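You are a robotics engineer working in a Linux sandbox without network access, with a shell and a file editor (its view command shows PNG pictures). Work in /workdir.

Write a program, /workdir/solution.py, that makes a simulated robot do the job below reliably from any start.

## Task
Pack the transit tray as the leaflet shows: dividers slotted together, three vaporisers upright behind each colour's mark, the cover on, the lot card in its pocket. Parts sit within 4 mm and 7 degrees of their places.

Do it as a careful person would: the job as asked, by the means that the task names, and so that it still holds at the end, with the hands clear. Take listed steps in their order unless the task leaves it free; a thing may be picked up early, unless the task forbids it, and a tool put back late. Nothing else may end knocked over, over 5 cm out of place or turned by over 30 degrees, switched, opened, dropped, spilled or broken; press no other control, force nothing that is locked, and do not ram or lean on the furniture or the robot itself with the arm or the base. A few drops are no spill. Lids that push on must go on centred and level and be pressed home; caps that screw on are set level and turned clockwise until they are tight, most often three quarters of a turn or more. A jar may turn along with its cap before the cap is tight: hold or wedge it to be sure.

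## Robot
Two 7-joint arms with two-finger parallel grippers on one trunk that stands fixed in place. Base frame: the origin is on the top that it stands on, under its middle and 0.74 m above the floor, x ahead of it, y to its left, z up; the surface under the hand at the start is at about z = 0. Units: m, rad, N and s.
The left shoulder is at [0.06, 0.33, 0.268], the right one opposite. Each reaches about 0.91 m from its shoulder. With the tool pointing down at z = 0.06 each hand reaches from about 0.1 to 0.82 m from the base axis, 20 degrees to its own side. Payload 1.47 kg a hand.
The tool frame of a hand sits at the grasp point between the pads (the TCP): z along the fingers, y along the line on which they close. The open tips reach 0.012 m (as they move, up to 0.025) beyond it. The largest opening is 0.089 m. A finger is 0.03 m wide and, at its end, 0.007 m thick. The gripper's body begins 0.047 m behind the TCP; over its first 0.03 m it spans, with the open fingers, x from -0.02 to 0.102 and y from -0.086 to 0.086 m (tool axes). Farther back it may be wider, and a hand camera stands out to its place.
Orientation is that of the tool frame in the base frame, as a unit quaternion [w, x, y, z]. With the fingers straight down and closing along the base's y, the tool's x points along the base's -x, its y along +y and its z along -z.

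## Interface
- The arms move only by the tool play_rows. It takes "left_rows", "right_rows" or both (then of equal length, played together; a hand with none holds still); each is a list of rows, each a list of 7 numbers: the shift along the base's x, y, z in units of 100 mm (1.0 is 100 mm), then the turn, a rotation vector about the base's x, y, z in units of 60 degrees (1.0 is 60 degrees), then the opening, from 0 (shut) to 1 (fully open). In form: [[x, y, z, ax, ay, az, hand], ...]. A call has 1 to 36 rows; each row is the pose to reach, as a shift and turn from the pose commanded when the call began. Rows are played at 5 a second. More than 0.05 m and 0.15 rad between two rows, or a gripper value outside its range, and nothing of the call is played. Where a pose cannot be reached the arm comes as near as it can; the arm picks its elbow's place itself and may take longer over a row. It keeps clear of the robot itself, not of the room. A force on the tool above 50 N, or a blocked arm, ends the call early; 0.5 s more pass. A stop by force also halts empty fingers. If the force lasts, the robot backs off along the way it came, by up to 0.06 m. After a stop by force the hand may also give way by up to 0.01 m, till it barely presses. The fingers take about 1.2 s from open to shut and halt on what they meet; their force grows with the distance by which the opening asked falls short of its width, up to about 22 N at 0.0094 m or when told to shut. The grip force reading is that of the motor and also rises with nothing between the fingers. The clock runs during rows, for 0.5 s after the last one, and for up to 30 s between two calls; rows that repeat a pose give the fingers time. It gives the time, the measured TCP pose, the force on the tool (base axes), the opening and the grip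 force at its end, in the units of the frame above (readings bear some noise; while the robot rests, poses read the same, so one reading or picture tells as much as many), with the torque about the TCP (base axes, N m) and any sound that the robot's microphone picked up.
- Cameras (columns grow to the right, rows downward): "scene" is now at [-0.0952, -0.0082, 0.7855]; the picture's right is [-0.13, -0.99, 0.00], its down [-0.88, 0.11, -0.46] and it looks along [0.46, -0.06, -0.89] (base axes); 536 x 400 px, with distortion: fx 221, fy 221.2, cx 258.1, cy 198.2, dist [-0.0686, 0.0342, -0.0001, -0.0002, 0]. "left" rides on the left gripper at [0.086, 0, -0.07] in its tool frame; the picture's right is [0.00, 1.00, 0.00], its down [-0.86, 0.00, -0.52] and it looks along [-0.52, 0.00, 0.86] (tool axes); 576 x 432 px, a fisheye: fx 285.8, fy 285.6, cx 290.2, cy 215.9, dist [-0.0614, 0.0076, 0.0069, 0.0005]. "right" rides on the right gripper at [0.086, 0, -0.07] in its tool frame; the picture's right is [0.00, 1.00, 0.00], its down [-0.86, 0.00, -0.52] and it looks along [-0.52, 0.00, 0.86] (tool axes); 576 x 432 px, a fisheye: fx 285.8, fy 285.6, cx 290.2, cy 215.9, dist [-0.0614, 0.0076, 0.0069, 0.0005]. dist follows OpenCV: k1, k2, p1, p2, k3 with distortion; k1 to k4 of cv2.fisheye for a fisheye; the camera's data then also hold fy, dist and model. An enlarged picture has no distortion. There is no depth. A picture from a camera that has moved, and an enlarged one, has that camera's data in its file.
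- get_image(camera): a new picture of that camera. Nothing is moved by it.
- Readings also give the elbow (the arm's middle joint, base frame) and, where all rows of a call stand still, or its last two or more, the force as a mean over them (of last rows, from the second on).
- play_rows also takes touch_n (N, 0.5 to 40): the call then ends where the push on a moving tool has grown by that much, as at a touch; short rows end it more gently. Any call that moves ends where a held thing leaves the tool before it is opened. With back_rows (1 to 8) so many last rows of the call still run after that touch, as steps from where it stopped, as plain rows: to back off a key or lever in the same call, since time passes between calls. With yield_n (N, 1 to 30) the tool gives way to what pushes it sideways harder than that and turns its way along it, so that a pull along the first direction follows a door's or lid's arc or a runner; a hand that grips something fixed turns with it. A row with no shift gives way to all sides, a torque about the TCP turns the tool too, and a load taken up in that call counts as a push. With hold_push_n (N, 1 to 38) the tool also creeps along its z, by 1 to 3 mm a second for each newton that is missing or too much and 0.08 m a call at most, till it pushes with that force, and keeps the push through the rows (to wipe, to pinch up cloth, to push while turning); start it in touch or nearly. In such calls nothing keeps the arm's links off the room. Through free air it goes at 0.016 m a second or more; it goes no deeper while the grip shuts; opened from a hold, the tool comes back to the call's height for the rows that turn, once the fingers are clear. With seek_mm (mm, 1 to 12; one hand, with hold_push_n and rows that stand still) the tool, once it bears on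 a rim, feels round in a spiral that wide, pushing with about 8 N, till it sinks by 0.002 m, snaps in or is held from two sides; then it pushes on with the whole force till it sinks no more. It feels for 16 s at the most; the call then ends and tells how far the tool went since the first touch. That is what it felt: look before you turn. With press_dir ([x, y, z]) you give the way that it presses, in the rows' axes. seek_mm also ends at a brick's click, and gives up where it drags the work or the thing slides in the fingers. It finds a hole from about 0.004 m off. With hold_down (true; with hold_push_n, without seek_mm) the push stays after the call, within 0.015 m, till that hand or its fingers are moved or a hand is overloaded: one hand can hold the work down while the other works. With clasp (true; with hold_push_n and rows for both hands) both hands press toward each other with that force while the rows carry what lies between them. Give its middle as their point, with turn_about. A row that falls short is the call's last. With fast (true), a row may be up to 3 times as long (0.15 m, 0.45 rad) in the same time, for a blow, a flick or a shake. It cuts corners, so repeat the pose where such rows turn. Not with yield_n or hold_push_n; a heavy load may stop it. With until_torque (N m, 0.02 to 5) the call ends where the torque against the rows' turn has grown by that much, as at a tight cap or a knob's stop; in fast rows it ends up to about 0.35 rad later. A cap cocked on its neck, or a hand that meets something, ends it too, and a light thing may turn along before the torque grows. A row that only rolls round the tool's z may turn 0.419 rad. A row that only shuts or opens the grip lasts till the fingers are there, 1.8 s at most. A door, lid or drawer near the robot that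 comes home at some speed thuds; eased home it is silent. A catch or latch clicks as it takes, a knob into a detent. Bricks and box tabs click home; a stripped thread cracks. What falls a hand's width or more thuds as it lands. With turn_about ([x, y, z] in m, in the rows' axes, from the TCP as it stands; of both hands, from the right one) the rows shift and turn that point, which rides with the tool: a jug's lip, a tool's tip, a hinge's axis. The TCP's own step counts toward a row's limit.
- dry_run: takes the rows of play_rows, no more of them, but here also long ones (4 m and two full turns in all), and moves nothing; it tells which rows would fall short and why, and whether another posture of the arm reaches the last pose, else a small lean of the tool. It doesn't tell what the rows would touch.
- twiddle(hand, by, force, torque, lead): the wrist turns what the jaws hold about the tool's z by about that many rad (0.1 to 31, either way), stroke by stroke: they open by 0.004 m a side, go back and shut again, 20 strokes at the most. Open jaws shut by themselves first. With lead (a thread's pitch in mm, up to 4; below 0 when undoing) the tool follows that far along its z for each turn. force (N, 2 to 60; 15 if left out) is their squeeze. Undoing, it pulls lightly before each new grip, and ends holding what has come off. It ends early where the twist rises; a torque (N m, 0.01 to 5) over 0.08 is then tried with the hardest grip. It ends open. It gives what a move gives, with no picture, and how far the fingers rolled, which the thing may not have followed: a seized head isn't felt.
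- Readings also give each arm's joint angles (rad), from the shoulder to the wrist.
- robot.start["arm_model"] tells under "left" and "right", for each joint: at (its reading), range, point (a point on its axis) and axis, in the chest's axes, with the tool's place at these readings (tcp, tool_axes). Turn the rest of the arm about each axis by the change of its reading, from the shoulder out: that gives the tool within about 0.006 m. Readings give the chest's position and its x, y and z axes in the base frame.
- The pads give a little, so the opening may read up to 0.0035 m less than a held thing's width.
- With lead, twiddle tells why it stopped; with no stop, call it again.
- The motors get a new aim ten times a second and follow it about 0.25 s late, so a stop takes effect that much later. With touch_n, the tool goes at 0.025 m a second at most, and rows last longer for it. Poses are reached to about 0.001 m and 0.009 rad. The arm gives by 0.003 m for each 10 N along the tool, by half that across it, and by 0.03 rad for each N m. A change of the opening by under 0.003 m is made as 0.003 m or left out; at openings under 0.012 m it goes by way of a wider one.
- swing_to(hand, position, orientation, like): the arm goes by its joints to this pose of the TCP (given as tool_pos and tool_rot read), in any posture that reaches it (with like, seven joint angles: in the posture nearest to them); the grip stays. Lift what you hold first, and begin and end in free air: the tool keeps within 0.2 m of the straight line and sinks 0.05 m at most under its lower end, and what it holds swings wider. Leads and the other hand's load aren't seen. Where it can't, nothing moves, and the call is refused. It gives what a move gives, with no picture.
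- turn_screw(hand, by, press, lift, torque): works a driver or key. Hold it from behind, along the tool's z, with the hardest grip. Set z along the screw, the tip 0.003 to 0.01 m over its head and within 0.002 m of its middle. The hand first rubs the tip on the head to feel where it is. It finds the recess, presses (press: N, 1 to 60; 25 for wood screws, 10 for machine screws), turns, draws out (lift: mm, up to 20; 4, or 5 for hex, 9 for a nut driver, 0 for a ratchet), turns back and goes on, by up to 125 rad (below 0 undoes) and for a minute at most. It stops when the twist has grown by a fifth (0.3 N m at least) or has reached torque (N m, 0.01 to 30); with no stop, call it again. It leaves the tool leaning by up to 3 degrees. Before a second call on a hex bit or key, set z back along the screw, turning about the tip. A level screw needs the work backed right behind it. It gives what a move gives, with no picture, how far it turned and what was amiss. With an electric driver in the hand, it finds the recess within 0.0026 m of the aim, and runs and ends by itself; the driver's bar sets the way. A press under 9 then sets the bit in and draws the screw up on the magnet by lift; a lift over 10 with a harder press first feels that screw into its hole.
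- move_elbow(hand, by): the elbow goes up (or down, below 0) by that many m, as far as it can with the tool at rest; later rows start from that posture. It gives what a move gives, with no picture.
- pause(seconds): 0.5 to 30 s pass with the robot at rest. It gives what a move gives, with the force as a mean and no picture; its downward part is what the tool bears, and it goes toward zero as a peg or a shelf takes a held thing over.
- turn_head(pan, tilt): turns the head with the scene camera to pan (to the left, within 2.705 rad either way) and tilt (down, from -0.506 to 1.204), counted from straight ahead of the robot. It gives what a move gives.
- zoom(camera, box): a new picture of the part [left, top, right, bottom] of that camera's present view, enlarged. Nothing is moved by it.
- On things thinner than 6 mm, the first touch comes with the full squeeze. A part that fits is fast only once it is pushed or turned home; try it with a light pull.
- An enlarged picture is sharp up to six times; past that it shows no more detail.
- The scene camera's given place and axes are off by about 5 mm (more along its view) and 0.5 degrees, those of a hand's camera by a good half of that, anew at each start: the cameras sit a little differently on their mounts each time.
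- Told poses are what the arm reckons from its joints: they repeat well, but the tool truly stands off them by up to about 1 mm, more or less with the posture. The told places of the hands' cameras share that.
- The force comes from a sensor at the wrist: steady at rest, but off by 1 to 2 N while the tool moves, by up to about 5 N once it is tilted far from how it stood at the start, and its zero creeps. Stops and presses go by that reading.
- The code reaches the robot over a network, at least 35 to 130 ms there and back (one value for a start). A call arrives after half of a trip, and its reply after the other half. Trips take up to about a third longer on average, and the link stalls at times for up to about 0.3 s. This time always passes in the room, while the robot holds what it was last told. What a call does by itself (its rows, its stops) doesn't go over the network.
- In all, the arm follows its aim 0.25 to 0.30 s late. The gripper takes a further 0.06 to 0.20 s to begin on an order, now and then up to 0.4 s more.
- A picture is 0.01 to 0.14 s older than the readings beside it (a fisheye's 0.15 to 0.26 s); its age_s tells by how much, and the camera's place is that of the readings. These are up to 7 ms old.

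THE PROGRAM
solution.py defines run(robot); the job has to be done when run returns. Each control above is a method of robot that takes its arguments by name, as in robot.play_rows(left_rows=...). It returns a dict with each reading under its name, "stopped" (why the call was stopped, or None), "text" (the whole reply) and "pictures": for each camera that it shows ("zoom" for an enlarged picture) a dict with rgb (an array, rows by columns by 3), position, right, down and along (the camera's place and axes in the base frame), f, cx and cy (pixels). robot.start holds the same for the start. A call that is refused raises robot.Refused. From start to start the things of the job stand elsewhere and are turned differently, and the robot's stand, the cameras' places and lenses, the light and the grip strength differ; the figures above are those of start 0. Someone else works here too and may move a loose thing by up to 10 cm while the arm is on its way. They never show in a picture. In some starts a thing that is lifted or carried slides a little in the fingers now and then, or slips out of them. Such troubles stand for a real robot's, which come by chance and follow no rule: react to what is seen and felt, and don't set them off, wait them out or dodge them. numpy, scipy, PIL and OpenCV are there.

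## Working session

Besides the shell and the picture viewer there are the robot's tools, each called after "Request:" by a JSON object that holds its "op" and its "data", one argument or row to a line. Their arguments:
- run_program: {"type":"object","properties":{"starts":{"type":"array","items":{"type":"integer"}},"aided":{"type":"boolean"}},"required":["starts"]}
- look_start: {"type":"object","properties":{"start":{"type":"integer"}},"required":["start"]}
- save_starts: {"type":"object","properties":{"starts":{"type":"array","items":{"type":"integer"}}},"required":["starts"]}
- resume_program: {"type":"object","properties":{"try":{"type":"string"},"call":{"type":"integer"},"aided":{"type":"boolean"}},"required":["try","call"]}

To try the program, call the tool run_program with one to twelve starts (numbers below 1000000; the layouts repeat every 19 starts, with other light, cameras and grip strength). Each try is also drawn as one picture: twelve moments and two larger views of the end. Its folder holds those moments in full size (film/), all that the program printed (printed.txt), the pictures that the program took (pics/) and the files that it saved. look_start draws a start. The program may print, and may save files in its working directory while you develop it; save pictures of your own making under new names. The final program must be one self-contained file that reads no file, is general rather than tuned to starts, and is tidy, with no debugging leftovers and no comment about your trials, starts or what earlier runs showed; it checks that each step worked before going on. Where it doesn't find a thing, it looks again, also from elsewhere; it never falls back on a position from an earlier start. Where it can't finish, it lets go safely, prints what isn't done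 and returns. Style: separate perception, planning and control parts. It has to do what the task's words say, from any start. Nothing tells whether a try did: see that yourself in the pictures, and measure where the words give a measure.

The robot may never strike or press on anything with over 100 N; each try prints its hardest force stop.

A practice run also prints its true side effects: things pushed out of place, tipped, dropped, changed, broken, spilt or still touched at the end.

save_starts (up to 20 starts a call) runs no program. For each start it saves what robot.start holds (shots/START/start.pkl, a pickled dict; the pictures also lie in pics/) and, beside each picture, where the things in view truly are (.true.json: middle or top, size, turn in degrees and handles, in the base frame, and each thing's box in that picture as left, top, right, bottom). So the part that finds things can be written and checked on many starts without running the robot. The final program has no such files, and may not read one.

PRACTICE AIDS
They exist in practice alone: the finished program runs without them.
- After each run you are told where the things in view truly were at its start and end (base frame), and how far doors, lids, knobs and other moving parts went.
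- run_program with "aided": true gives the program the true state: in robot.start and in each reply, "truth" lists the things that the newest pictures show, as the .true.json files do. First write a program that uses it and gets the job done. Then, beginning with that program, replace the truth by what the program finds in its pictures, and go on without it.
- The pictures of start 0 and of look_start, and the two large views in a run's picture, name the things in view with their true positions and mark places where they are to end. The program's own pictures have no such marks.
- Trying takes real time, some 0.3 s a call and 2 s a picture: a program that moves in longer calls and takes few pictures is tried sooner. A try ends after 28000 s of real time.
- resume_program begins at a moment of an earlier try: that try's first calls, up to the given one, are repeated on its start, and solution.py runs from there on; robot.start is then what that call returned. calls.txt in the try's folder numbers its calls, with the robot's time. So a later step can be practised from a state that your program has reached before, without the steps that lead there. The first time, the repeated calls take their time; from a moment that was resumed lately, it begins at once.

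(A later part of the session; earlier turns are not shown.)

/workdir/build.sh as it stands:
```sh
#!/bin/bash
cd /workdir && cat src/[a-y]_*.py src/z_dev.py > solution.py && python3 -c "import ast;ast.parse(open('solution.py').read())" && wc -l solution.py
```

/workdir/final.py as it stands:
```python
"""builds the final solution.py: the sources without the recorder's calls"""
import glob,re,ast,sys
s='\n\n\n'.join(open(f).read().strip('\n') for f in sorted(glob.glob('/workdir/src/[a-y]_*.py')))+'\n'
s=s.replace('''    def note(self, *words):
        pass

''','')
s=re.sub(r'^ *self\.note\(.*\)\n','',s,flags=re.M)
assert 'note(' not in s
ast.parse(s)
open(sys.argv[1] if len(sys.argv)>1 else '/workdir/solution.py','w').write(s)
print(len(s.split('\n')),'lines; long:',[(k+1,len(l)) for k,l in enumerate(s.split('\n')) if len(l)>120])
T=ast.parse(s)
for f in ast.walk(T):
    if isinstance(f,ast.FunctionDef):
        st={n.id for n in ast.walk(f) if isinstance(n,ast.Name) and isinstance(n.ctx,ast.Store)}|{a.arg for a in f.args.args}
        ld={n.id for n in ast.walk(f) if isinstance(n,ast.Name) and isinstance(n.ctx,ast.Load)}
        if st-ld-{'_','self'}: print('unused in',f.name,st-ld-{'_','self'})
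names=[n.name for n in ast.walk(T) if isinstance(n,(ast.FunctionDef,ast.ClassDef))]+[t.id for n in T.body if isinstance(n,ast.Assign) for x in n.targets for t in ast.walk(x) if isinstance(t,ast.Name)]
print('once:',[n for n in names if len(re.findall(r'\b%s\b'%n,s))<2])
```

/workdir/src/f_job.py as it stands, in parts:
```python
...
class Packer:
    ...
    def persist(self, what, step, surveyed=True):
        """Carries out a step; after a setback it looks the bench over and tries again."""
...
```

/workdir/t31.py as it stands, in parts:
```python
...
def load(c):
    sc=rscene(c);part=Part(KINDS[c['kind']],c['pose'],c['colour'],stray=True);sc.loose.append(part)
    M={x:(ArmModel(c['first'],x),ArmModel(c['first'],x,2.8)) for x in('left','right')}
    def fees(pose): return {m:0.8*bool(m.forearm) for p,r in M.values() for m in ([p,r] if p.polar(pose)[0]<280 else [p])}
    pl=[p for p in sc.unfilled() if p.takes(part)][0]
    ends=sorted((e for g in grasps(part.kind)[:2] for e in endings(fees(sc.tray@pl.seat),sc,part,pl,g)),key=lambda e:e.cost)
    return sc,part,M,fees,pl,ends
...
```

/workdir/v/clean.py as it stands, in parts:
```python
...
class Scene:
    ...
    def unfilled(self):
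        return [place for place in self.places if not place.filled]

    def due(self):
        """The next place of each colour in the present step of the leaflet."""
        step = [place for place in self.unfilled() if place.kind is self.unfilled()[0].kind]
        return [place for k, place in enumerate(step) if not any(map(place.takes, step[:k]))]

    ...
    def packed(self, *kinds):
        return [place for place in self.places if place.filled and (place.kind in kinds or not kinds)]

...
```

```bash
cd /workdir && ls && cat resume.py && cat h11.py && grep -n "OFFSETS" -r src | head
```

```text
build.sh
cardsight.pkl
cases.pkl
core.py
dev.py
e1.py
e2.py
e3.py
e4.py
e40.py
e41.py
e42.py
e43.py
e44.py
e45.py
e5.py
e6.py
e7.py
e8.py
ed.py
explore1.py
final.py
find.pkl
fitlib.py
h1.py
h10.py
h11.py
h12.py
h13.py
h14.py
h2.py
h3.py
h4.py
h5.py
h6.py
h7.py
h8.py
h9.py
h_lim.py
k1.py
k2.py
last.sh
lib0.py
m1.py
m2.py
m3.py
m4.py
m5.py
m6.py
m7.py
m8.py
mk2.py
mkcases.py
mont.py
pics
resume.py
rl.sh
runs
shots
showlog.py
solution.py
src
start0
summ.py
t1.py
t10.py
t11.py
t12.py
t13.py
t14.py
t15.py
t16.py
t17.py
t18.py
t19.py
t2.py
t20.py
t21.py
t22.py
t23.py
t24.py
t25.py
t26.py
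t27.py
t28.py
t29.py
t3.py
t30.py
t31.py
t32.py
t33.py
t34.py
t35.py
t36.py
t37.py
t38.py
t39.py
t4.py
t40.py
t41.py
t42.py
t43.py
t44.py
t45.py
t46.py
t47.py
t48.py
t49.py
t5.py
t50.py
t51.py
t6.py
t7.py
t8.py
t9.py
traypar.pkl
truth.py
v
"""usage: resume.py RUN (pK | CALL) [hook.py] -> builds solution.py to resume at place K or at a call"""
import sys,pickle,base64,subprocess,numpy as np,os
run,k=sys.argv[1],sys.argv[2];R=pickle.load(open(f'runs/{run}/rec.pkl','rb'))
first=[r for r in R if r['tag']=='first'][0]['start']
if k[0]=='p': r=[r for r in R if r['tag']=='state' and sum(r['state']['filled'])==int(k[1:])][0];call=r['call']
else:
    call=int(k);r=[r for r in R if 'state' in r and r['call']<=call][-1]
    for d in r['state']['arms'].values(): d.pop('aim')
def plain(x):
    if isinstance(x,dict): return {a:plain(b) for a,b in x.items()}
    if isinstance(x,(list,tuple)): return [plain(a) for a in x]
    return x.tolist() if isinstance(x,(np.ndarray,np.generic)) else x
subprocess.run('./build.sh');s=open('solution.py').read()
s=s.replace('RESUME = ""','RESUME = "%s"'%base64.b64encode(pickle.dumps((plain(r['state']),plain(first),call))).decode())
if len(sys.argv)>3: s+='\n'+open(sys.argv[3]).read()
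open('solution.py','w').write(s);print('resume at call',call)
MORE = 1
def RESUME_HOOK(P):
    n = len(P.scene.packed()); surveyed = True
    while len(P.scene.packed()) < n + MORE and P.scene.unfilled():
        if not P.persist(P.scene.due()[0], P.transfer, surveyed): print("not done:", P.scene.due()[0]); return
        surveyed = True
    print("packed", len(P.scene.packed()))
src/f_job.py:17:OFFSETS = ((0, 0), (0, 0), None, None, None, (0.8, 0.7), (-0.8, -0.8), (0.8, -1.4), (-1.2, 0), (-0.6, 1.4), (1.6, 0))
src/f_job.py:411:        for attempt, given in enumerate(OFFSETS):
```

```bash
cd /workdir && sed -n 1,40p src/f_job.py && sed -n 380,480p src/f_job.py
```

```text
# =============================================================================
# Control: the job
# =============================================================================

SURVEY = {"right": ((400, -420), (270, -420), (250, -160), (400, -160)),
          "left": ((400, 60), (250, 60), (270, 280), (400, 280))}
SURVEY_Z = 340.0
ELSEWHERE = ((0, 0, 0.0), (0, 0, 0.0), (25, 45, 0.35), (-10, -45, -0.35))    # x, y and yaw of later surveys
PARKED = {"left": shift(260, 680, 360) @ POINT_DOWN, "right": shift(260, -680, 360) @ POINT_DOWN}
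ATTEMPTS = 12                   # for each part
TOUCH = {LONG.name: 10.0, SHORT.name: 10.0, VAPORISER.name: 6.0, COVER.name: 10.0, CARD.name: 3.0}
SEATED = {LONG.name: 8.0, SHORT.name: 6.0, VAPORISER.name: 12.0, COVER.name: 9.0, CARD.name: 2.5}
PRESS = {LONG.name: 8.0, SHORT.name: 10.0, COVER.name: 25.0}
SEEN = {LONG.name: 0.42, SHORT.name: 0.55, VAPORISER.name: 0.6, COVER.name: 0.33, CARD.name: 0.6}
SLIDE, TOE = 1.4, 4.0
# By which the tries to put a part in are offset; None goes a step on, the way that it was pushed as it caught.
OFFSETS = ((0, 0), (0, 0), None, None, None, (0.8, 0.7), (-0.8, -0.8), (0.8, -1.4), (-1.2, 0), (-0.6, 1.4), (1.6, 0))
STEP = 0.9

Load = namedtuple("Load", "arm grasp rest")     # rest: the pose in which the part can be set down again


class Packer:
    def __init__(self, robot):
        self.arms = {side: Arm(robot, side) for side in ("left", "right")}
        self.troubles = (Setback, robot.Refused, ValueError)    # the last from a fit with nothing to go on
        self.scene = Scene()
        self.busy = None
        self.load = None

    def note(self, *words):
        pass

    # ---- Taking turns and looking round

    def use(self, side):
        """The arm of that side, with the other one out of its way."""
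        for other in self.arms.values():
            if other.side != side and distance(other.aim, PARKED[other.side]) > 20:
                other.retreat(SURVEY_Z)

        def tool(slide, share, z):
            return goal @ slanted(kind, level, slide, tilt * share, TOE - z) @ inverse(hold)

        touchdown = RIM - GROOVE_TOP + TOE
        start = place.guides[0] - level + TOE + 5.0
        arm.move(tool(-SLIDE, 1.0, start))
        z = arm.lower(lambda z: tool(-SLIDE, 1.0, z), start, 0.0, (start - 5.0, touchdown, 1.0), 8.0)
        self.note("toe", bool(arm.reply["stopped"]), arm, goal, hold)
        if z > TOE - 1.0:
            return None
        z = z + 1.0 if arm.reply["stopped"] else 0.0
        arm.follow([tool(slide, 1.0, z) for slide in np.linspace(-SLIDE, SLIDE, 4)])
        self.note("slid", False, arm, goal, hold)
        stopped = arm.follow([tool(SLIDE + 0.4 * t, 1.0 - t, z) for t in np.linspace(0.1, 1.0, 10)], 9.0)
        self.note("heel", bool(stopped), arm, goal, hold)
        return None if stopped else level - TOE + z

    def insert(self, place, route):
        """Lowers the held part into its place, and tries anew where it catches."""
        def line(z, slide=0.0):
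            return scene.tray @ route.release @ shift(*offset + (slide, 0.0), z) @ inverse(hold)

        arm, scene, kind = self.load.arm, self.scene, place.kind
        divider = kind in (LONG, SHORT)
        arm.move(lifted(scene.tray @ route.release, route.grasp))
        place.tried = True
        hold, offset = self.sight(arm, kind, inverse(route.grasp.pose)), np.zeros(2)
        height = CARRY_Z - route.release[2, 3]
        poised = height if kind in (VAPORISER, CARD) else place.guides[0] + 12.0
        overshoot = 0.0 if kind in (SHORT, CARD) else 2.5
        for attempt, given in enumerate(OFFSETS):
            offset = offset if given is None else np.array(given)
            arm.move(line(height))
            if attempt or divider:
                if height > poised and arm.lower(line, height, poised, (), TOUCH[kind.name]) > poised + 2:
                    raise Setback("something is in its way")
                height, hold = poised, self.sight(arm, kind, hold, attempt > 0)
                arm.move(line(height))
            unloaded = arm.reading("force")
            if divider:
                height = self.lead_in(arm, place, line(0.0) @ hold, hold)
            if height is not None:
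                left = arm.lower(lambda z: line(z, SLIDE * divider), height, -overshoot,
                                 place.guides[divider:] + (0.0,), TOUCH[kind.name])
                self.note("lowered", bool(arm.reply["stopped"]), arm, line(0.0, SLIDE * divider) @ hold, hold)
                if left < SEATED[kind.name]:
                    return
                if left > place.guides[0] + 7.0:
                    raise Setback("something is in its way")
            push = (arm.reading("force") - unloaded) @ (scene.tray @ route.release)[:3, :2]
            height, offset = poised, offset + STEP * push / max(np.linalg.norm(push), 1.0)
            self.note("caught", push, offset)
            arm.rise(line(height)[2, 3])
        raise Setback("it does not go in")

    def let_go(self, way):
        """Opens the fingers a little and draws them off the part in a direction."""
        (arm, grasp, _), self.load = self.load, None
        arm.grip(grasp.width + 6.0)
        arm.move(shift(*way * max(50.0, CLEAR_Z - arm.aim[2, 3])) @ arm.aim, True)

    def put_back(self):
        """Sets the held part down where it was taken from, or else where the hand is."""
        arm, grasp, rest = self.load
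        tool = rest @ grasp.pose
        self.use(arm.side).travel(shift(z=CARRY_Z) @ tool, arm.model)
        below = shift(z=tool[2, 3] - arm.aim[2, 3]) @ arm.aim
        arm.lower(lambda z: shift(z=z) @ below, arm.aim[2, 3] - tool[2, 3], -2.0, (14.0, 0.0), 4.0)
        self.let_go(-below[:3, 2])

    def press(self, arm, pose, force):
        """Presses down with shut fingers, whose tips should come to rest at a pose."""
        tool = pose @ shift(z=FINGERTIP) @ POINT_DOWN
        arm.grip(0.0)
        arm.move(shift(z=arm.aim[2, 3] - tool[2, 3]) @ tool)
        start = arm.aim[2, 3] - tool[2, 3]
        left = arm.lower(lambda z: shift(z=z) @ tool, start, -1.5 - 0.3 * force, (12.0, 6.0, 0.0, -6.0), force)
        self.note("pressed", bool(arm.reply["stopped"]), left, arm.reading("force"))
        arm.rise(tool[2, 3] + start)
        return left

    def right_card(self, arm):
        """Tips the leaning card upright with the side of the shut fingers and presses it home."""
        def fingers(edge, z):
            return self.scene.tray @ shift(edge + 16.0, 0, z + FINGERTIP) @ POINT_DOWN

        top = FLOOR + CARD.height
        arm.grip(0.0)
        if not arm.travel(fingers(POCKET_X + 22.0, 135.0), arm.model):
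            raise Setback("the card is out of reach")
        self.note("card", arm.look(block((90, 125), 40, (0, 70)).at(self.scene.tray).lattice()), [])
        arm.lower(lambda z: fingers(POCKET_X + 22.0, z), 135.0, top + 3.0, (), 4.0)
        arm.follow([fingers(edge, top + 3.0) for edge in np.linspace(POCKET_X + 21, POCKET_X + 2.5, 14)], 4.0)
        self.note("tipped", bool(arm.reply["stopped"]), arm.reading("force"))
        arm.rise(top + 25.0 + FINGERTIP)
        self.press(arm, self.scene.tray @ shift(POCKET_X + 12.0, 0, top), 5.0)
        arm.rise(CLEAR_Z)

    def press_home(self, arm, place):
        top = self.scene.tray @ place.seat @ shift(z=place.kind.height)
```

```bash
cd /workdir && python3 resume.py 036_start115 p4 h11.py && ls runs | tail -20
```

```text
2586 solution.py
resume at call 218
037_start115
038_start200
038_start201
038_start202
038_start203
038_start204
038_start205
038_start206
038_start207
038_start208
038_start209
038_start210
038_start211
039_start209
039_start210
040_start209
041_start210
042_start210
043_start210
044_start210
```

Request:
{"op": "resume_program", "data": {
  "try": "036_start115",
  "call": 218
}}

```text
start 115: the program ran to its end; ended at 437 s after 47 calls; force stops 0; side effects: none; picture: runs/045_start115/film.png
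truly, at the start (base frame, m): transit tray middle [0.227, -0.054, 0.019], turned -101.0 degrees; long divider middle [0.332, -0.07, 0.027], turned -90.0 degrees; long divider middle [0.356, -0.07, 0.027], turned -90.0 degrees; short divider middle [0.38, -0.07, 0.027], turned -90.0 degrees; short divider middle [0.404, -0.07, 0.027], turned -90.0 degrees; short divider middle [0.428, -0.07, 0.027], turned -90.0 degrees; lot card middle [0.452, -0.07, 0.03], turned -90.0 degrees; pink vaporiser middle [0.403, 0.273, 0.055], turned -90.0 degrees; pink vaporiser middle [0.309, 0.175, 0.055], turned -96.0 degrees; pink vaporiser middle [0.083, 0.121, 0.055], turned -129.0 degrees; orange vaporiser middle [0.433, 0.101, 0.055], turned -61.0 degrees; orange vaporiser middle [0.202, 0.099, 0.055], turned -71.0 degrees; orange vaporiser middle [0.14, 0.168, 0.055], turned -87.0 degrees; white vaporiser middle [0.232, 0.18, 0.055], turned -94.0 degrees; white vaporiser middle [0.392, 0.027, 0.055], turned -77.0 degrees; white vaporiser middle [0.303, 0.117, 0.055], turned -96.0 degrees
truly, at the end (base frame, m): transit tray middle [0.231, -0.055, 0.019], turned -102.0 degrees; long divider middle [0.246, -0.051, 0.027], turned -102.0 degrees; long divider middle [0.219, -0.045, 0.027], turned -102.0 degrees; short divider middle [0.233, -0.048, 0.027], turned -12.0 degrees; short divider middle [0.241, -0.006, 0.027], turned -11.0 degrees; short divider middle [0.224, -0.089, 0.027], turned -12.0 degrees; lot card middle [0.451, -0.07, 0.03], turned -90.0 degrees; pink vaporiser middle [0.403, 0.273, 0.055], turned -90.0 degrees; pink vaporiser middle [0.309, 0.175, 0.055], turned -96.0 degrees; pink vaporiser middle [0.083, 0.121, 0.055], turned -129.0 degrees; orange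 vaporiser middle [0.433, 0.101, 0.055], turned -61.0 degrees; orange vaporiser middle [0.202, 0.099, 0.055], turned -71.0 degrees; orange vaporiser middle [0.14, 0.168, 0.055], turned -87.0 degrees; white vaporiser middle [0.232, 0.18, 0.055], turned -94.0 degrees; white vaporiser middle [0.392, 0.027, 0.055], turned -77.0 degrees; white vaporiser middle [0.303, 0.117, 0.055], turned -96.0 degrees
packed 5
```

```bash
cd /workdir && python3 - <<'E'
import pickle,numpy as np
R=pickle.load(open('runs/045_start115/rec.pkl','rb'))
for r in R:
    print(r['tag'], r.get('call'), {k:(np.round(v,2).tolist() if isinstance(v,np.ndarray) and v.size<8 else v if isinstance(v,(bool,int,float,str)) else '..') for k,v in r.items() if k not in('tag','call')})
E
cat runs/045_start115/printed.txt | head -30; cat src/z_dev.py | head -80
```

```text
first None {'start': '..'}
state 218 {'state': '..'}
examine 226 {'pic': '..', 'tool': '..', 'camera': '..', 'opening': 12.1, 'bench': [86.0, 120.0, 98.0], 'truth': '..', 'kind': 'short divider', 'colour': '', 'guess': '..', 'fit': '..', 'state': '..'}
sight 233 {'pic': '..', 'tool': '..', 'camera': '..', 'opening': 2.4, 'bench': [86.0, 120.0, 98.0], 'truth': '..', 'kind': 'short divider', 'hold': '..', 'part': '..', 'tray': '..', 'state': '..'}
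sight 237 {'pic': '..', 'tool': '..', 'camera': '..', 'opening': 2.4, 'bench': [86.0, 120.0, 98.0], 'truth': '..', 'kind': 'short divider', 'hold': '..', 'part': '..', 'tray': '..', 'state': '..'}
sight 244 {'pic': '..', 'tool': '..', 'camera': '..', 'opening': 2.4, 'bench': [86.0, 120.0, 98.0], 'truth': '..', 'kind': 'short divider', 'hold': '..', 'part': '..', 'tray': '..', 'state': '..'}
sight 251 {'pic': '..', 'tool': '..', 'camera': '..', 'opening': 2.4, 'bench': [86.0, 120.0, 98.0], 'truth': '..', 'kind': 'short divider', 'hold': '..', 'part': '..', 'tray': '..', 'state': '..'}
confirm 265 {'pic': '..', 'tool': '..', 'camera': '..', 'opening': 0.0, 'bench': [86.0, 120.0, 98.0], 'truth': '..', 'place': 4, 'fit': '..', 'state': '..'}
packed 5


# ---------------- development recorder (not part of the final program)
import pickle as _pk, time as _tm, traceback as _tb, base64 as _b64
np.set_printoptions(precision=1, suppress=True, linewidth=200)
_LOG = open("log.txt", "w")
_REC = []
_ST = {"calls": 0, "t": 0.0, "pic": 0}
def _p(*a): print(f"[{_ST['calls']:4d} {_ST['t']:6.1f}]", *a, file=_LOG, flush=True)
def _xyt(p): return np.r_[p[:2, 3], np.degrees(heading(p))]
def _tw(p): return np.r_[p[:3, 3], np.degrees(rotation_between(np.eye(4), p))]
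def _over(view, items, text):
    im = np.clip(view.rgb[:, :, ::-1] * 1.15, 0, 255).astype(np.uint8)
    for shape, pose, clutter in items:
        pts, px, nr, scale = visible_edges(view, shape, inverse(view.camera) @ pose, view.hand + list(clutter))
        if not len(px): continue
        off, _ = nearest_edges(view, px, nr, max(1.8, 0.6 * np.median(scale)))
        for (u, v), o, s in zip(px, off, scale):
            cv2.circle(im, (int(u * 16), int(v * 16)), 14, (0, 255, 0) if abs(o) < max(0.7, 0.35 * s) else (0, 0, 255), -1, cv2.LINE_AA, 4)
    cv2.putText(im, f"{_ST['calls']} {text}", (3, 14), 0, 0.5, (0, 255, 255), 1)
    cv2.imwrite(f"o{_ST['calls']:04d}_{text.split()[0]}{len(_REC)}.jpg", im)
def _rec(tag, view, **kw):
    _REC.append(dict(tag=tag, call=_ST["calls"], pic=view.meta, tool=view.tool, camera=view.camera, opening=view.opening, bench=view.bench, truth=_ST.get("truth"), **kw))
_oldinit = View.__init__
def _vinit(self, picture, tool, opening, mount, bench):
    _oldinit(self, picture, tool, opening, mount, bench)
    self.meta = dict(picture, rgb=cv2.imencode(".png", picture["rgb"])[1].tobytes()); self.opening = opening
View.__init__ = _vinit
def _state(P):
    return dict(tray=P.scene.tray, rack=P.scene.rack, boards=[tuple(b) for b in P.scene.boards], busy=P.busy, loose=[(p.kind.name, p.pose, p.colour, p.slot, p.stray) for p in P.scene.loose],
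                marks=[p.colour for p in P.scene.places if p.colour][::3], filled=[p.filled for p in P.scene.places],
                arms={s: dict(mount=a.mount, calibrated=a.calibrated, aim=a.aim, opening=a.opening, bench=a.bench) for s, a in P.arms.items()})
def _note(self, what, *a):
    if what == "calibrate":
        arm, mount, views, fit = a
        _p(what, arm.side, len(views), "mount", _tw(inverse(CAMERA_MOUNT) @ mount), "tray", _xyt(fit.pose), "q %.2f" % fit.quality)
        for v in views:
            v.camera = v.tool @ mount; _rec("cal", v, state=_state(self)); _over(v, [(TRAY, fit.pose, self.scene.blocks(margin=2))], "cal")
    elif what == "examine":
        view, part, fit = a
        _p(what, part.colour, part.kind.name, _xyt(fit.pose), "moved", _xyt(fit.pose) - _xyt(part.pose), "q %.2f" % fit.quality)
        _rec(what, view, kind=part.kind.name, colour=part.colour, guess=part.pose, fit=tuple(fit), state=_state(self))
        _over(view, [(part.kind.shape, fit.pose, self.scene.blocks(but=part))], "examine %.2f" % fit.quality)
    elif what == "sight":
        view, kind, hold, part, tray, clutter, shape = a
        _p(what, "hold", _tw(inverse(hold) @ part.pose), "q %.2f" % part.quality, "tray", _xyt(inverse(self.scene.tray) @ tray.pose), "q %.2f" % tray.quality)
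        _rec(what, view, kind=kind.name, hold=hold, part=tuple(part), tray=tuple(tray), state=_state(self))
        _over(view, [(kind.shape, view.tool @ part.pose, []), (shape, tray.pose, clutter)], "sight %.2f %.2f" % (part.quality, tray.quality))
    elif what in ("toe", "slid", "heel", "lowered"):
        st, arm, goal, hold = a; R = (goal[:3, :3]).T
        _p(" ", what, "STOP" if st else "", "at", _tw(inverse(goal) @ arm.pose @ hold), "F", R @ arm.reading("force"), "T", R @ arm.reading("wrist_torque") * 100, "w %.1f" % arm.width)
    elif what == "confirm":
        view, place, fit, clutter = a
        _p(what, _xyt(inverse(self.scene.tray @ place.seat) @ fit.pose), "q %.2f" % fit.quality)
        _rec(what, view, place=self.scene.places.index(place), fit=tuple(fit), state=_state(self))
        _over(view, [(place.kind.shape, fit.pose, clutter)], "confirm %.2f" % fit.quality)
    elif what == "survey":
        _p(what, len(a[0]), "tray", _xyt(self.scene.tray), " ".join("%s(%.0f,%.0f)" % ((p.colour or p.kind.name)[0], *p.pose[:2, 3]) for p in self.scene.loose))
        for v in a[0]: _rec(what, v, state=_state(self))
    elif what == "seek":
        views, kind, colour, guess, fit, setting = a; mid = middle_of(kind, fit.pose)
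        near = [t for t in _ST.get("truth") or [] if kind.name in t["name"] and np.linalg.norm(np.array(t.get("centre", t.get("top"))) * 1e3 - mid) < 30]
        _p(what, colour, kind.name, len(views), "mid", mid, "z", np.round(fit.pose[:3, 2], 2).tolist(), "from guess %.0f mm %.0f deg" % (np.linalg.norm(mid - middle_of(kind, guess)), np.degrees(np.linalg.norm(rotation_between(guess, fit.pose)))), "q %.2f" % fit.quality,
           *[("TRUE", (np.array(t.get("centre", t.get("top"))) * 1e3 - mid).round(1).tolist(), "tilt", t.get("tilt", 0), "vs %.0f" % np.degrees(np.arccos(np.clip(fit.pose[2, 2], -1, 1)))) for t in near[:1]])
        for k, v in enumerate(views):
            _rec(what, v, kind=kind.name, colour=colour, guess=guess, fit=tuple(fit), setting=[[tuple(b) for b in s] for s in setting], extra=[tuple(b) for b in v.hand[9:]], state=_state(self))
            _over(v, [(kind.shape, fit.pose, setting.known)], "seek %.2f" % fit.quality)
    elif what == "lift":
        l, tool = a; _p(what, l.model.side, l.model.forearm, "cost %.1f w %.1f gape %.1f" % (l.cost, l.grasp.width, l.gape), "at", _xyt(tool), "z %.0f tilt %.0f" % (tool[2, 3], np.degrees(np.arccos(min(1, -tool[2, 2])))), "tips", moved(l.grasp.pose, (0, 0, FINGERTIP)), "dir", l.grasp.pose[:3, 2])
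    elif what == "exchange":
        e, held = a; _p(what, "cost %.1f w %.1f" % (e.cost, e.grasp.width), "tips", moved(e.grasp.pose, (0, 0, FINGERTIP)), "dir", e.grasp.pose[:3, 2], "giver", (e.pose @ held.pose)[:3, 3], (e.pose @ held.pose)[:3, 2], "taker", (e.pose @ e.grasp.pose)[:3, 2])
    elif what == "start":
        _p("=====", a[0]); _REC.append(dict(tag="state", call=_ST["calls"], state=_state(self)))
    elif what in ("refused", "route"):
        r = a[0]; _p(what, r.model.side, r.model.forearm, "cost %.1f" % r.cost, "w", r.grasp.width, "grasp", _xyt(r.part.pose @ r.grasp.pose), "tilt %.0f" % np.degrees(np.arccos(min(1, -r.grasp.pose[2, 2]))), _ST.get("dry", "")[:200] if what == "refused" else "")
    elif a and isinstance(a[0], View):
        _rec(what, a[0], state=_state(self)); _over(a[0], a[1], what); _p(what, *a[2:])
    else:
        _p(what, *[("%.1f" % x if isinstance(x, float) else x) for x in a])
Packer.note = _note
```

```bash
cd /workdir && cat > h15.py <<'E'
OFFSETS = ((0, 2.6),) + OFFSETS[2:]
MORE = 1
def RESUME_HOOK(P):
    n = len(P.scene.packed()); surveyed = True
    while len(P.scene.packed()) < n + MORE and P.scene.unfilled():
        if not P.persist(P.scene.due()[0], P.transfer, surveyed): print("not done:", P.scene.due()[0]); return
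        surveyed = True
    print("packed", len(P.scene.packed()))
E
python3 resume.py 036_start115 p4 h15.py
```

```text
2586 solution.py
resume at call 218
```

Request:
{"op": "resume_program", "data": {
  "try": "036_start115",
  "call": 218
}}

```text
start 115: the program ran to its end; ended at 466 s after 68 calls; force stops 0; side effects: none; picture: runs/046_start115/film.png
truly, at the start (base frame, m): transit tray middle [0.227, -0.054, 0.019], turned -101.0 degrees; long divider middle [0.332, -0.07, 0.027], turned -90.0 degrees; long divider middle [0.356, -0.07, 0.027], turned -90.0 degrees; short divider middle [0.38, -0.07, 0.027], turned -90.0 degrees; short divider middle [0.404, -0.07, 0.027], turned -90.0 degrees; short divider middle [0.428, -0.07, 0.027], turned -90.0 degrees; lot card middle [0.452, -0.07, 0.03], turned -90.0 degrees; pink vaporiser middle [0.403, 0.273, 0.055], turned -90.0 degrees; pink vaporiser middle [0.309, 0.175, 0.055], turned -96.0 degrees; pink vaporiser middle [0.083, 0.121, 0.055], turned -129.0 degrees; orange vaporiser middle [0.433, 0.101, 0.055], turned -61.0 degrees; orange vaporiser middle [0.202, 0.099, 0.055], turned -71.0 degrees; orange vaporiser middle [0.14, 0.168, 0.055], turned -87.0 degrees; white vaporiser middle [0.232, 0.18, 0.055], turned -94.0 degrees; white vaporiser middle [0.392, 0.027, 0.055], turned -77.0 degrees; white vaporiser middle [0.303, 0.117, 0.055], turned -96.0 degrees
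truly, at the end (base frame, m): transit tray middle [0.231, -0.055, 0.019], turned -102.0 degrees; long divider middle [0.247, -0.051, 0.027], turned -102.0 degrees; long divider middle [0.218, -0.045, 0.027], turned -102.0 degrees; short divider middle [0.232, -0.048, 0.027], turned -12.0 degrees; short divider middle [0.241, -0.006, 0.027], turned -11.0 degrees; short divider middle [0.224, -0.09, 0.027], turned -11.0 degrees; lot card middle [0.451, -0.07, 0.03], turned -90.0 degrees; pink vaporiser middle [0.403, 0.273, 0.055], turned -90.0 degrees; pink vaporiser middle [0.309, 0.175, 0.055], turned -96.0 degrees; pink vaporiser middle [0.083, 0.121, 0.055], turned -129.0 degrees; orange vaporiser middle [0.433, 0.101, 0.055], turned -61.0 degrees; orange vaporiser middle [0.202, 0.099, 0.055], turned -71.0 degrees; orange vaporiser middle [0.14, 0.168, 0.055], turned -87.0 degrees; white vaporiser middle [0.232, 0.18, 0.055], turned -94.0 degrees; white vaporiser middle [0.392, 0.027, 0.055], turned -77.0 degrees; white vaporiser middle [0.303, 0.117, 0.055], turned -96.0 degrees
packed 5
```

```bash
cd /workdir && cat runs/046_start115/log.txt
```

```text
[ 218    0.0] ===== short divider
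[ 223  365.9] route right 0.0 cost 0.1 w 2.6 grasp [431.  -71.3 -92. ] tilt 0 
[ 226  368.3] examine  short divider [427.5 -70.  -89.9] moved [-3.5  1.2  2.1] q 0.96
[ 229  376.9] gripped 2.4 24.1 [ 0.2 -0.2  0.1]
[ 233  383.7] sight hold [-0.1 -0.1 -0.   0.   0.   0. ] q 0.85 tray [-1.1  1.4 -0.8] q 0.87
[ 237  389.5] sight hold [-0.  -0.  -0.   0.   0.   0.1] q 0.94 tray [ 0.  -0.4  0. ] q 0.95
[ 240  396.3]   toe STOP at [-0.4  1.2 20.  -0.   6.   0. ] F [ 0.5 -0.4  1.1] T [-1.5 -7.5 -1. ] w 2.4
[ 240  396.3] caught [ 0.4 -0.3] [0.3 2.3]
[ 244  399.4] sight hold [ 0.  0. -0.  0.  0. -0.] q 0.86 tray [0.3 0.3 0. ] q 0.95
[ 247  405.8]   toe STOP at [-0.8  0.5 20.1 -0.   5.9  0. ] F [-0.4 -0.4  1.1] T [-3.3 -3.8 -1. ] w 2.4
[ 247  405.8] caught [-0.5 -0.4] [-0.1  1.9]
[ 251  408.9] sight hold [-0.  -0.1 -0.   0.   0.   0.1] q 0.92 tray [-0.2  0.  -0. ] q 0.96
[ 254  415.6]   toe STOP at [-0.6  1.  19.9 -0.1  6.1 -0. ] F [-0.2 -0.9  1.9] T [-5.6 -7.3 -2. ] w 2.4
[ 254  415.6] caught [-0.1 -0.7] [-0.3  1.3]
[ 258  418.8] sight hold [-0. -0. -0.  0.  0.  0.] q 0.93 tray [ 0.  -0.2  0. ] q 0.96
[ 261  425.2]   toe STOP at [-0.7  1.2 19.7  0.1  5.9  0. ] F [-0.2 -0.2  0.7] T [-4.1  0.2 -0. ] w 2.4
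[ 261  425.2] caught [-0.3 -0.1] [-0.5  1.2]
[ 265  428.3] sight hold [-0.  0. -0.  0.  0. -0.] q 0.94 tray [-0.   0.1 -0. ] q 0.88
[ 268  434.9]   toe STOP at [-0.5 -0.3 18.   0.   5.8 -0.4] F [ 0.3 -0.4  0.3] T [-3.8  3.3 -1. ] w 2.4
[ 268  434.9] caught [ 0.1 -0.3] [0.9 0.4]
[ 272  438.1] sight hold [-0. -0. -0. -0.  0.  0.] q 0.93 tray [-0.4  0.2  0. ] q 0.90
[ 275  444.8]   toe  at [-1.5 -0.3 13.  -0.1  5.8  0.2] F [-0.2  0.1  0.2] T [-1.9 -5.5  1. ] w 2.4
[ 276  446.2]   slid  at [ 0.5 -0.4 13.4 -0.   6.2  0.1] F [-3.   0.3  0.9] T [-1.5 11.9  1. ] w 2.4
[ 277  448.7]   heel  at [ 1.5 -0.3  8.6  0.1 -0.1  0.1] F [-0.2  0.3 -0.2] T [-5.1 -5.1  1. ] w 2.4
[ 278  451.1]   lowered  at [ 0.3  0.   0.2  0.1 -0.1  0.1] F [ 0.3 -0.4  0.1] T [1.5 2.4 3. ] w 2.4
[ 283  463.1] pressed True 0.2 [-0.5 -0.5  1.3]
[ 286  465.7] confirm [ 1.2 -0.5  0.4] q 1.00
[ 286  465.7] end; real 160 s
```

```bash
cd /workdir && python3 final.py && cp solution.py v/solution_047.py && rm -rf v/src_047 && cp -r src v/src_047 && python3 -m py_compile solution.py && wc -l solution.py && grep -n "open(\|pickle\|truth\|RESUME\|self.note" solution.py | head
```

```text
2422 lines; long: []
once: ['run', '__str__']
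2421 solution.py
```

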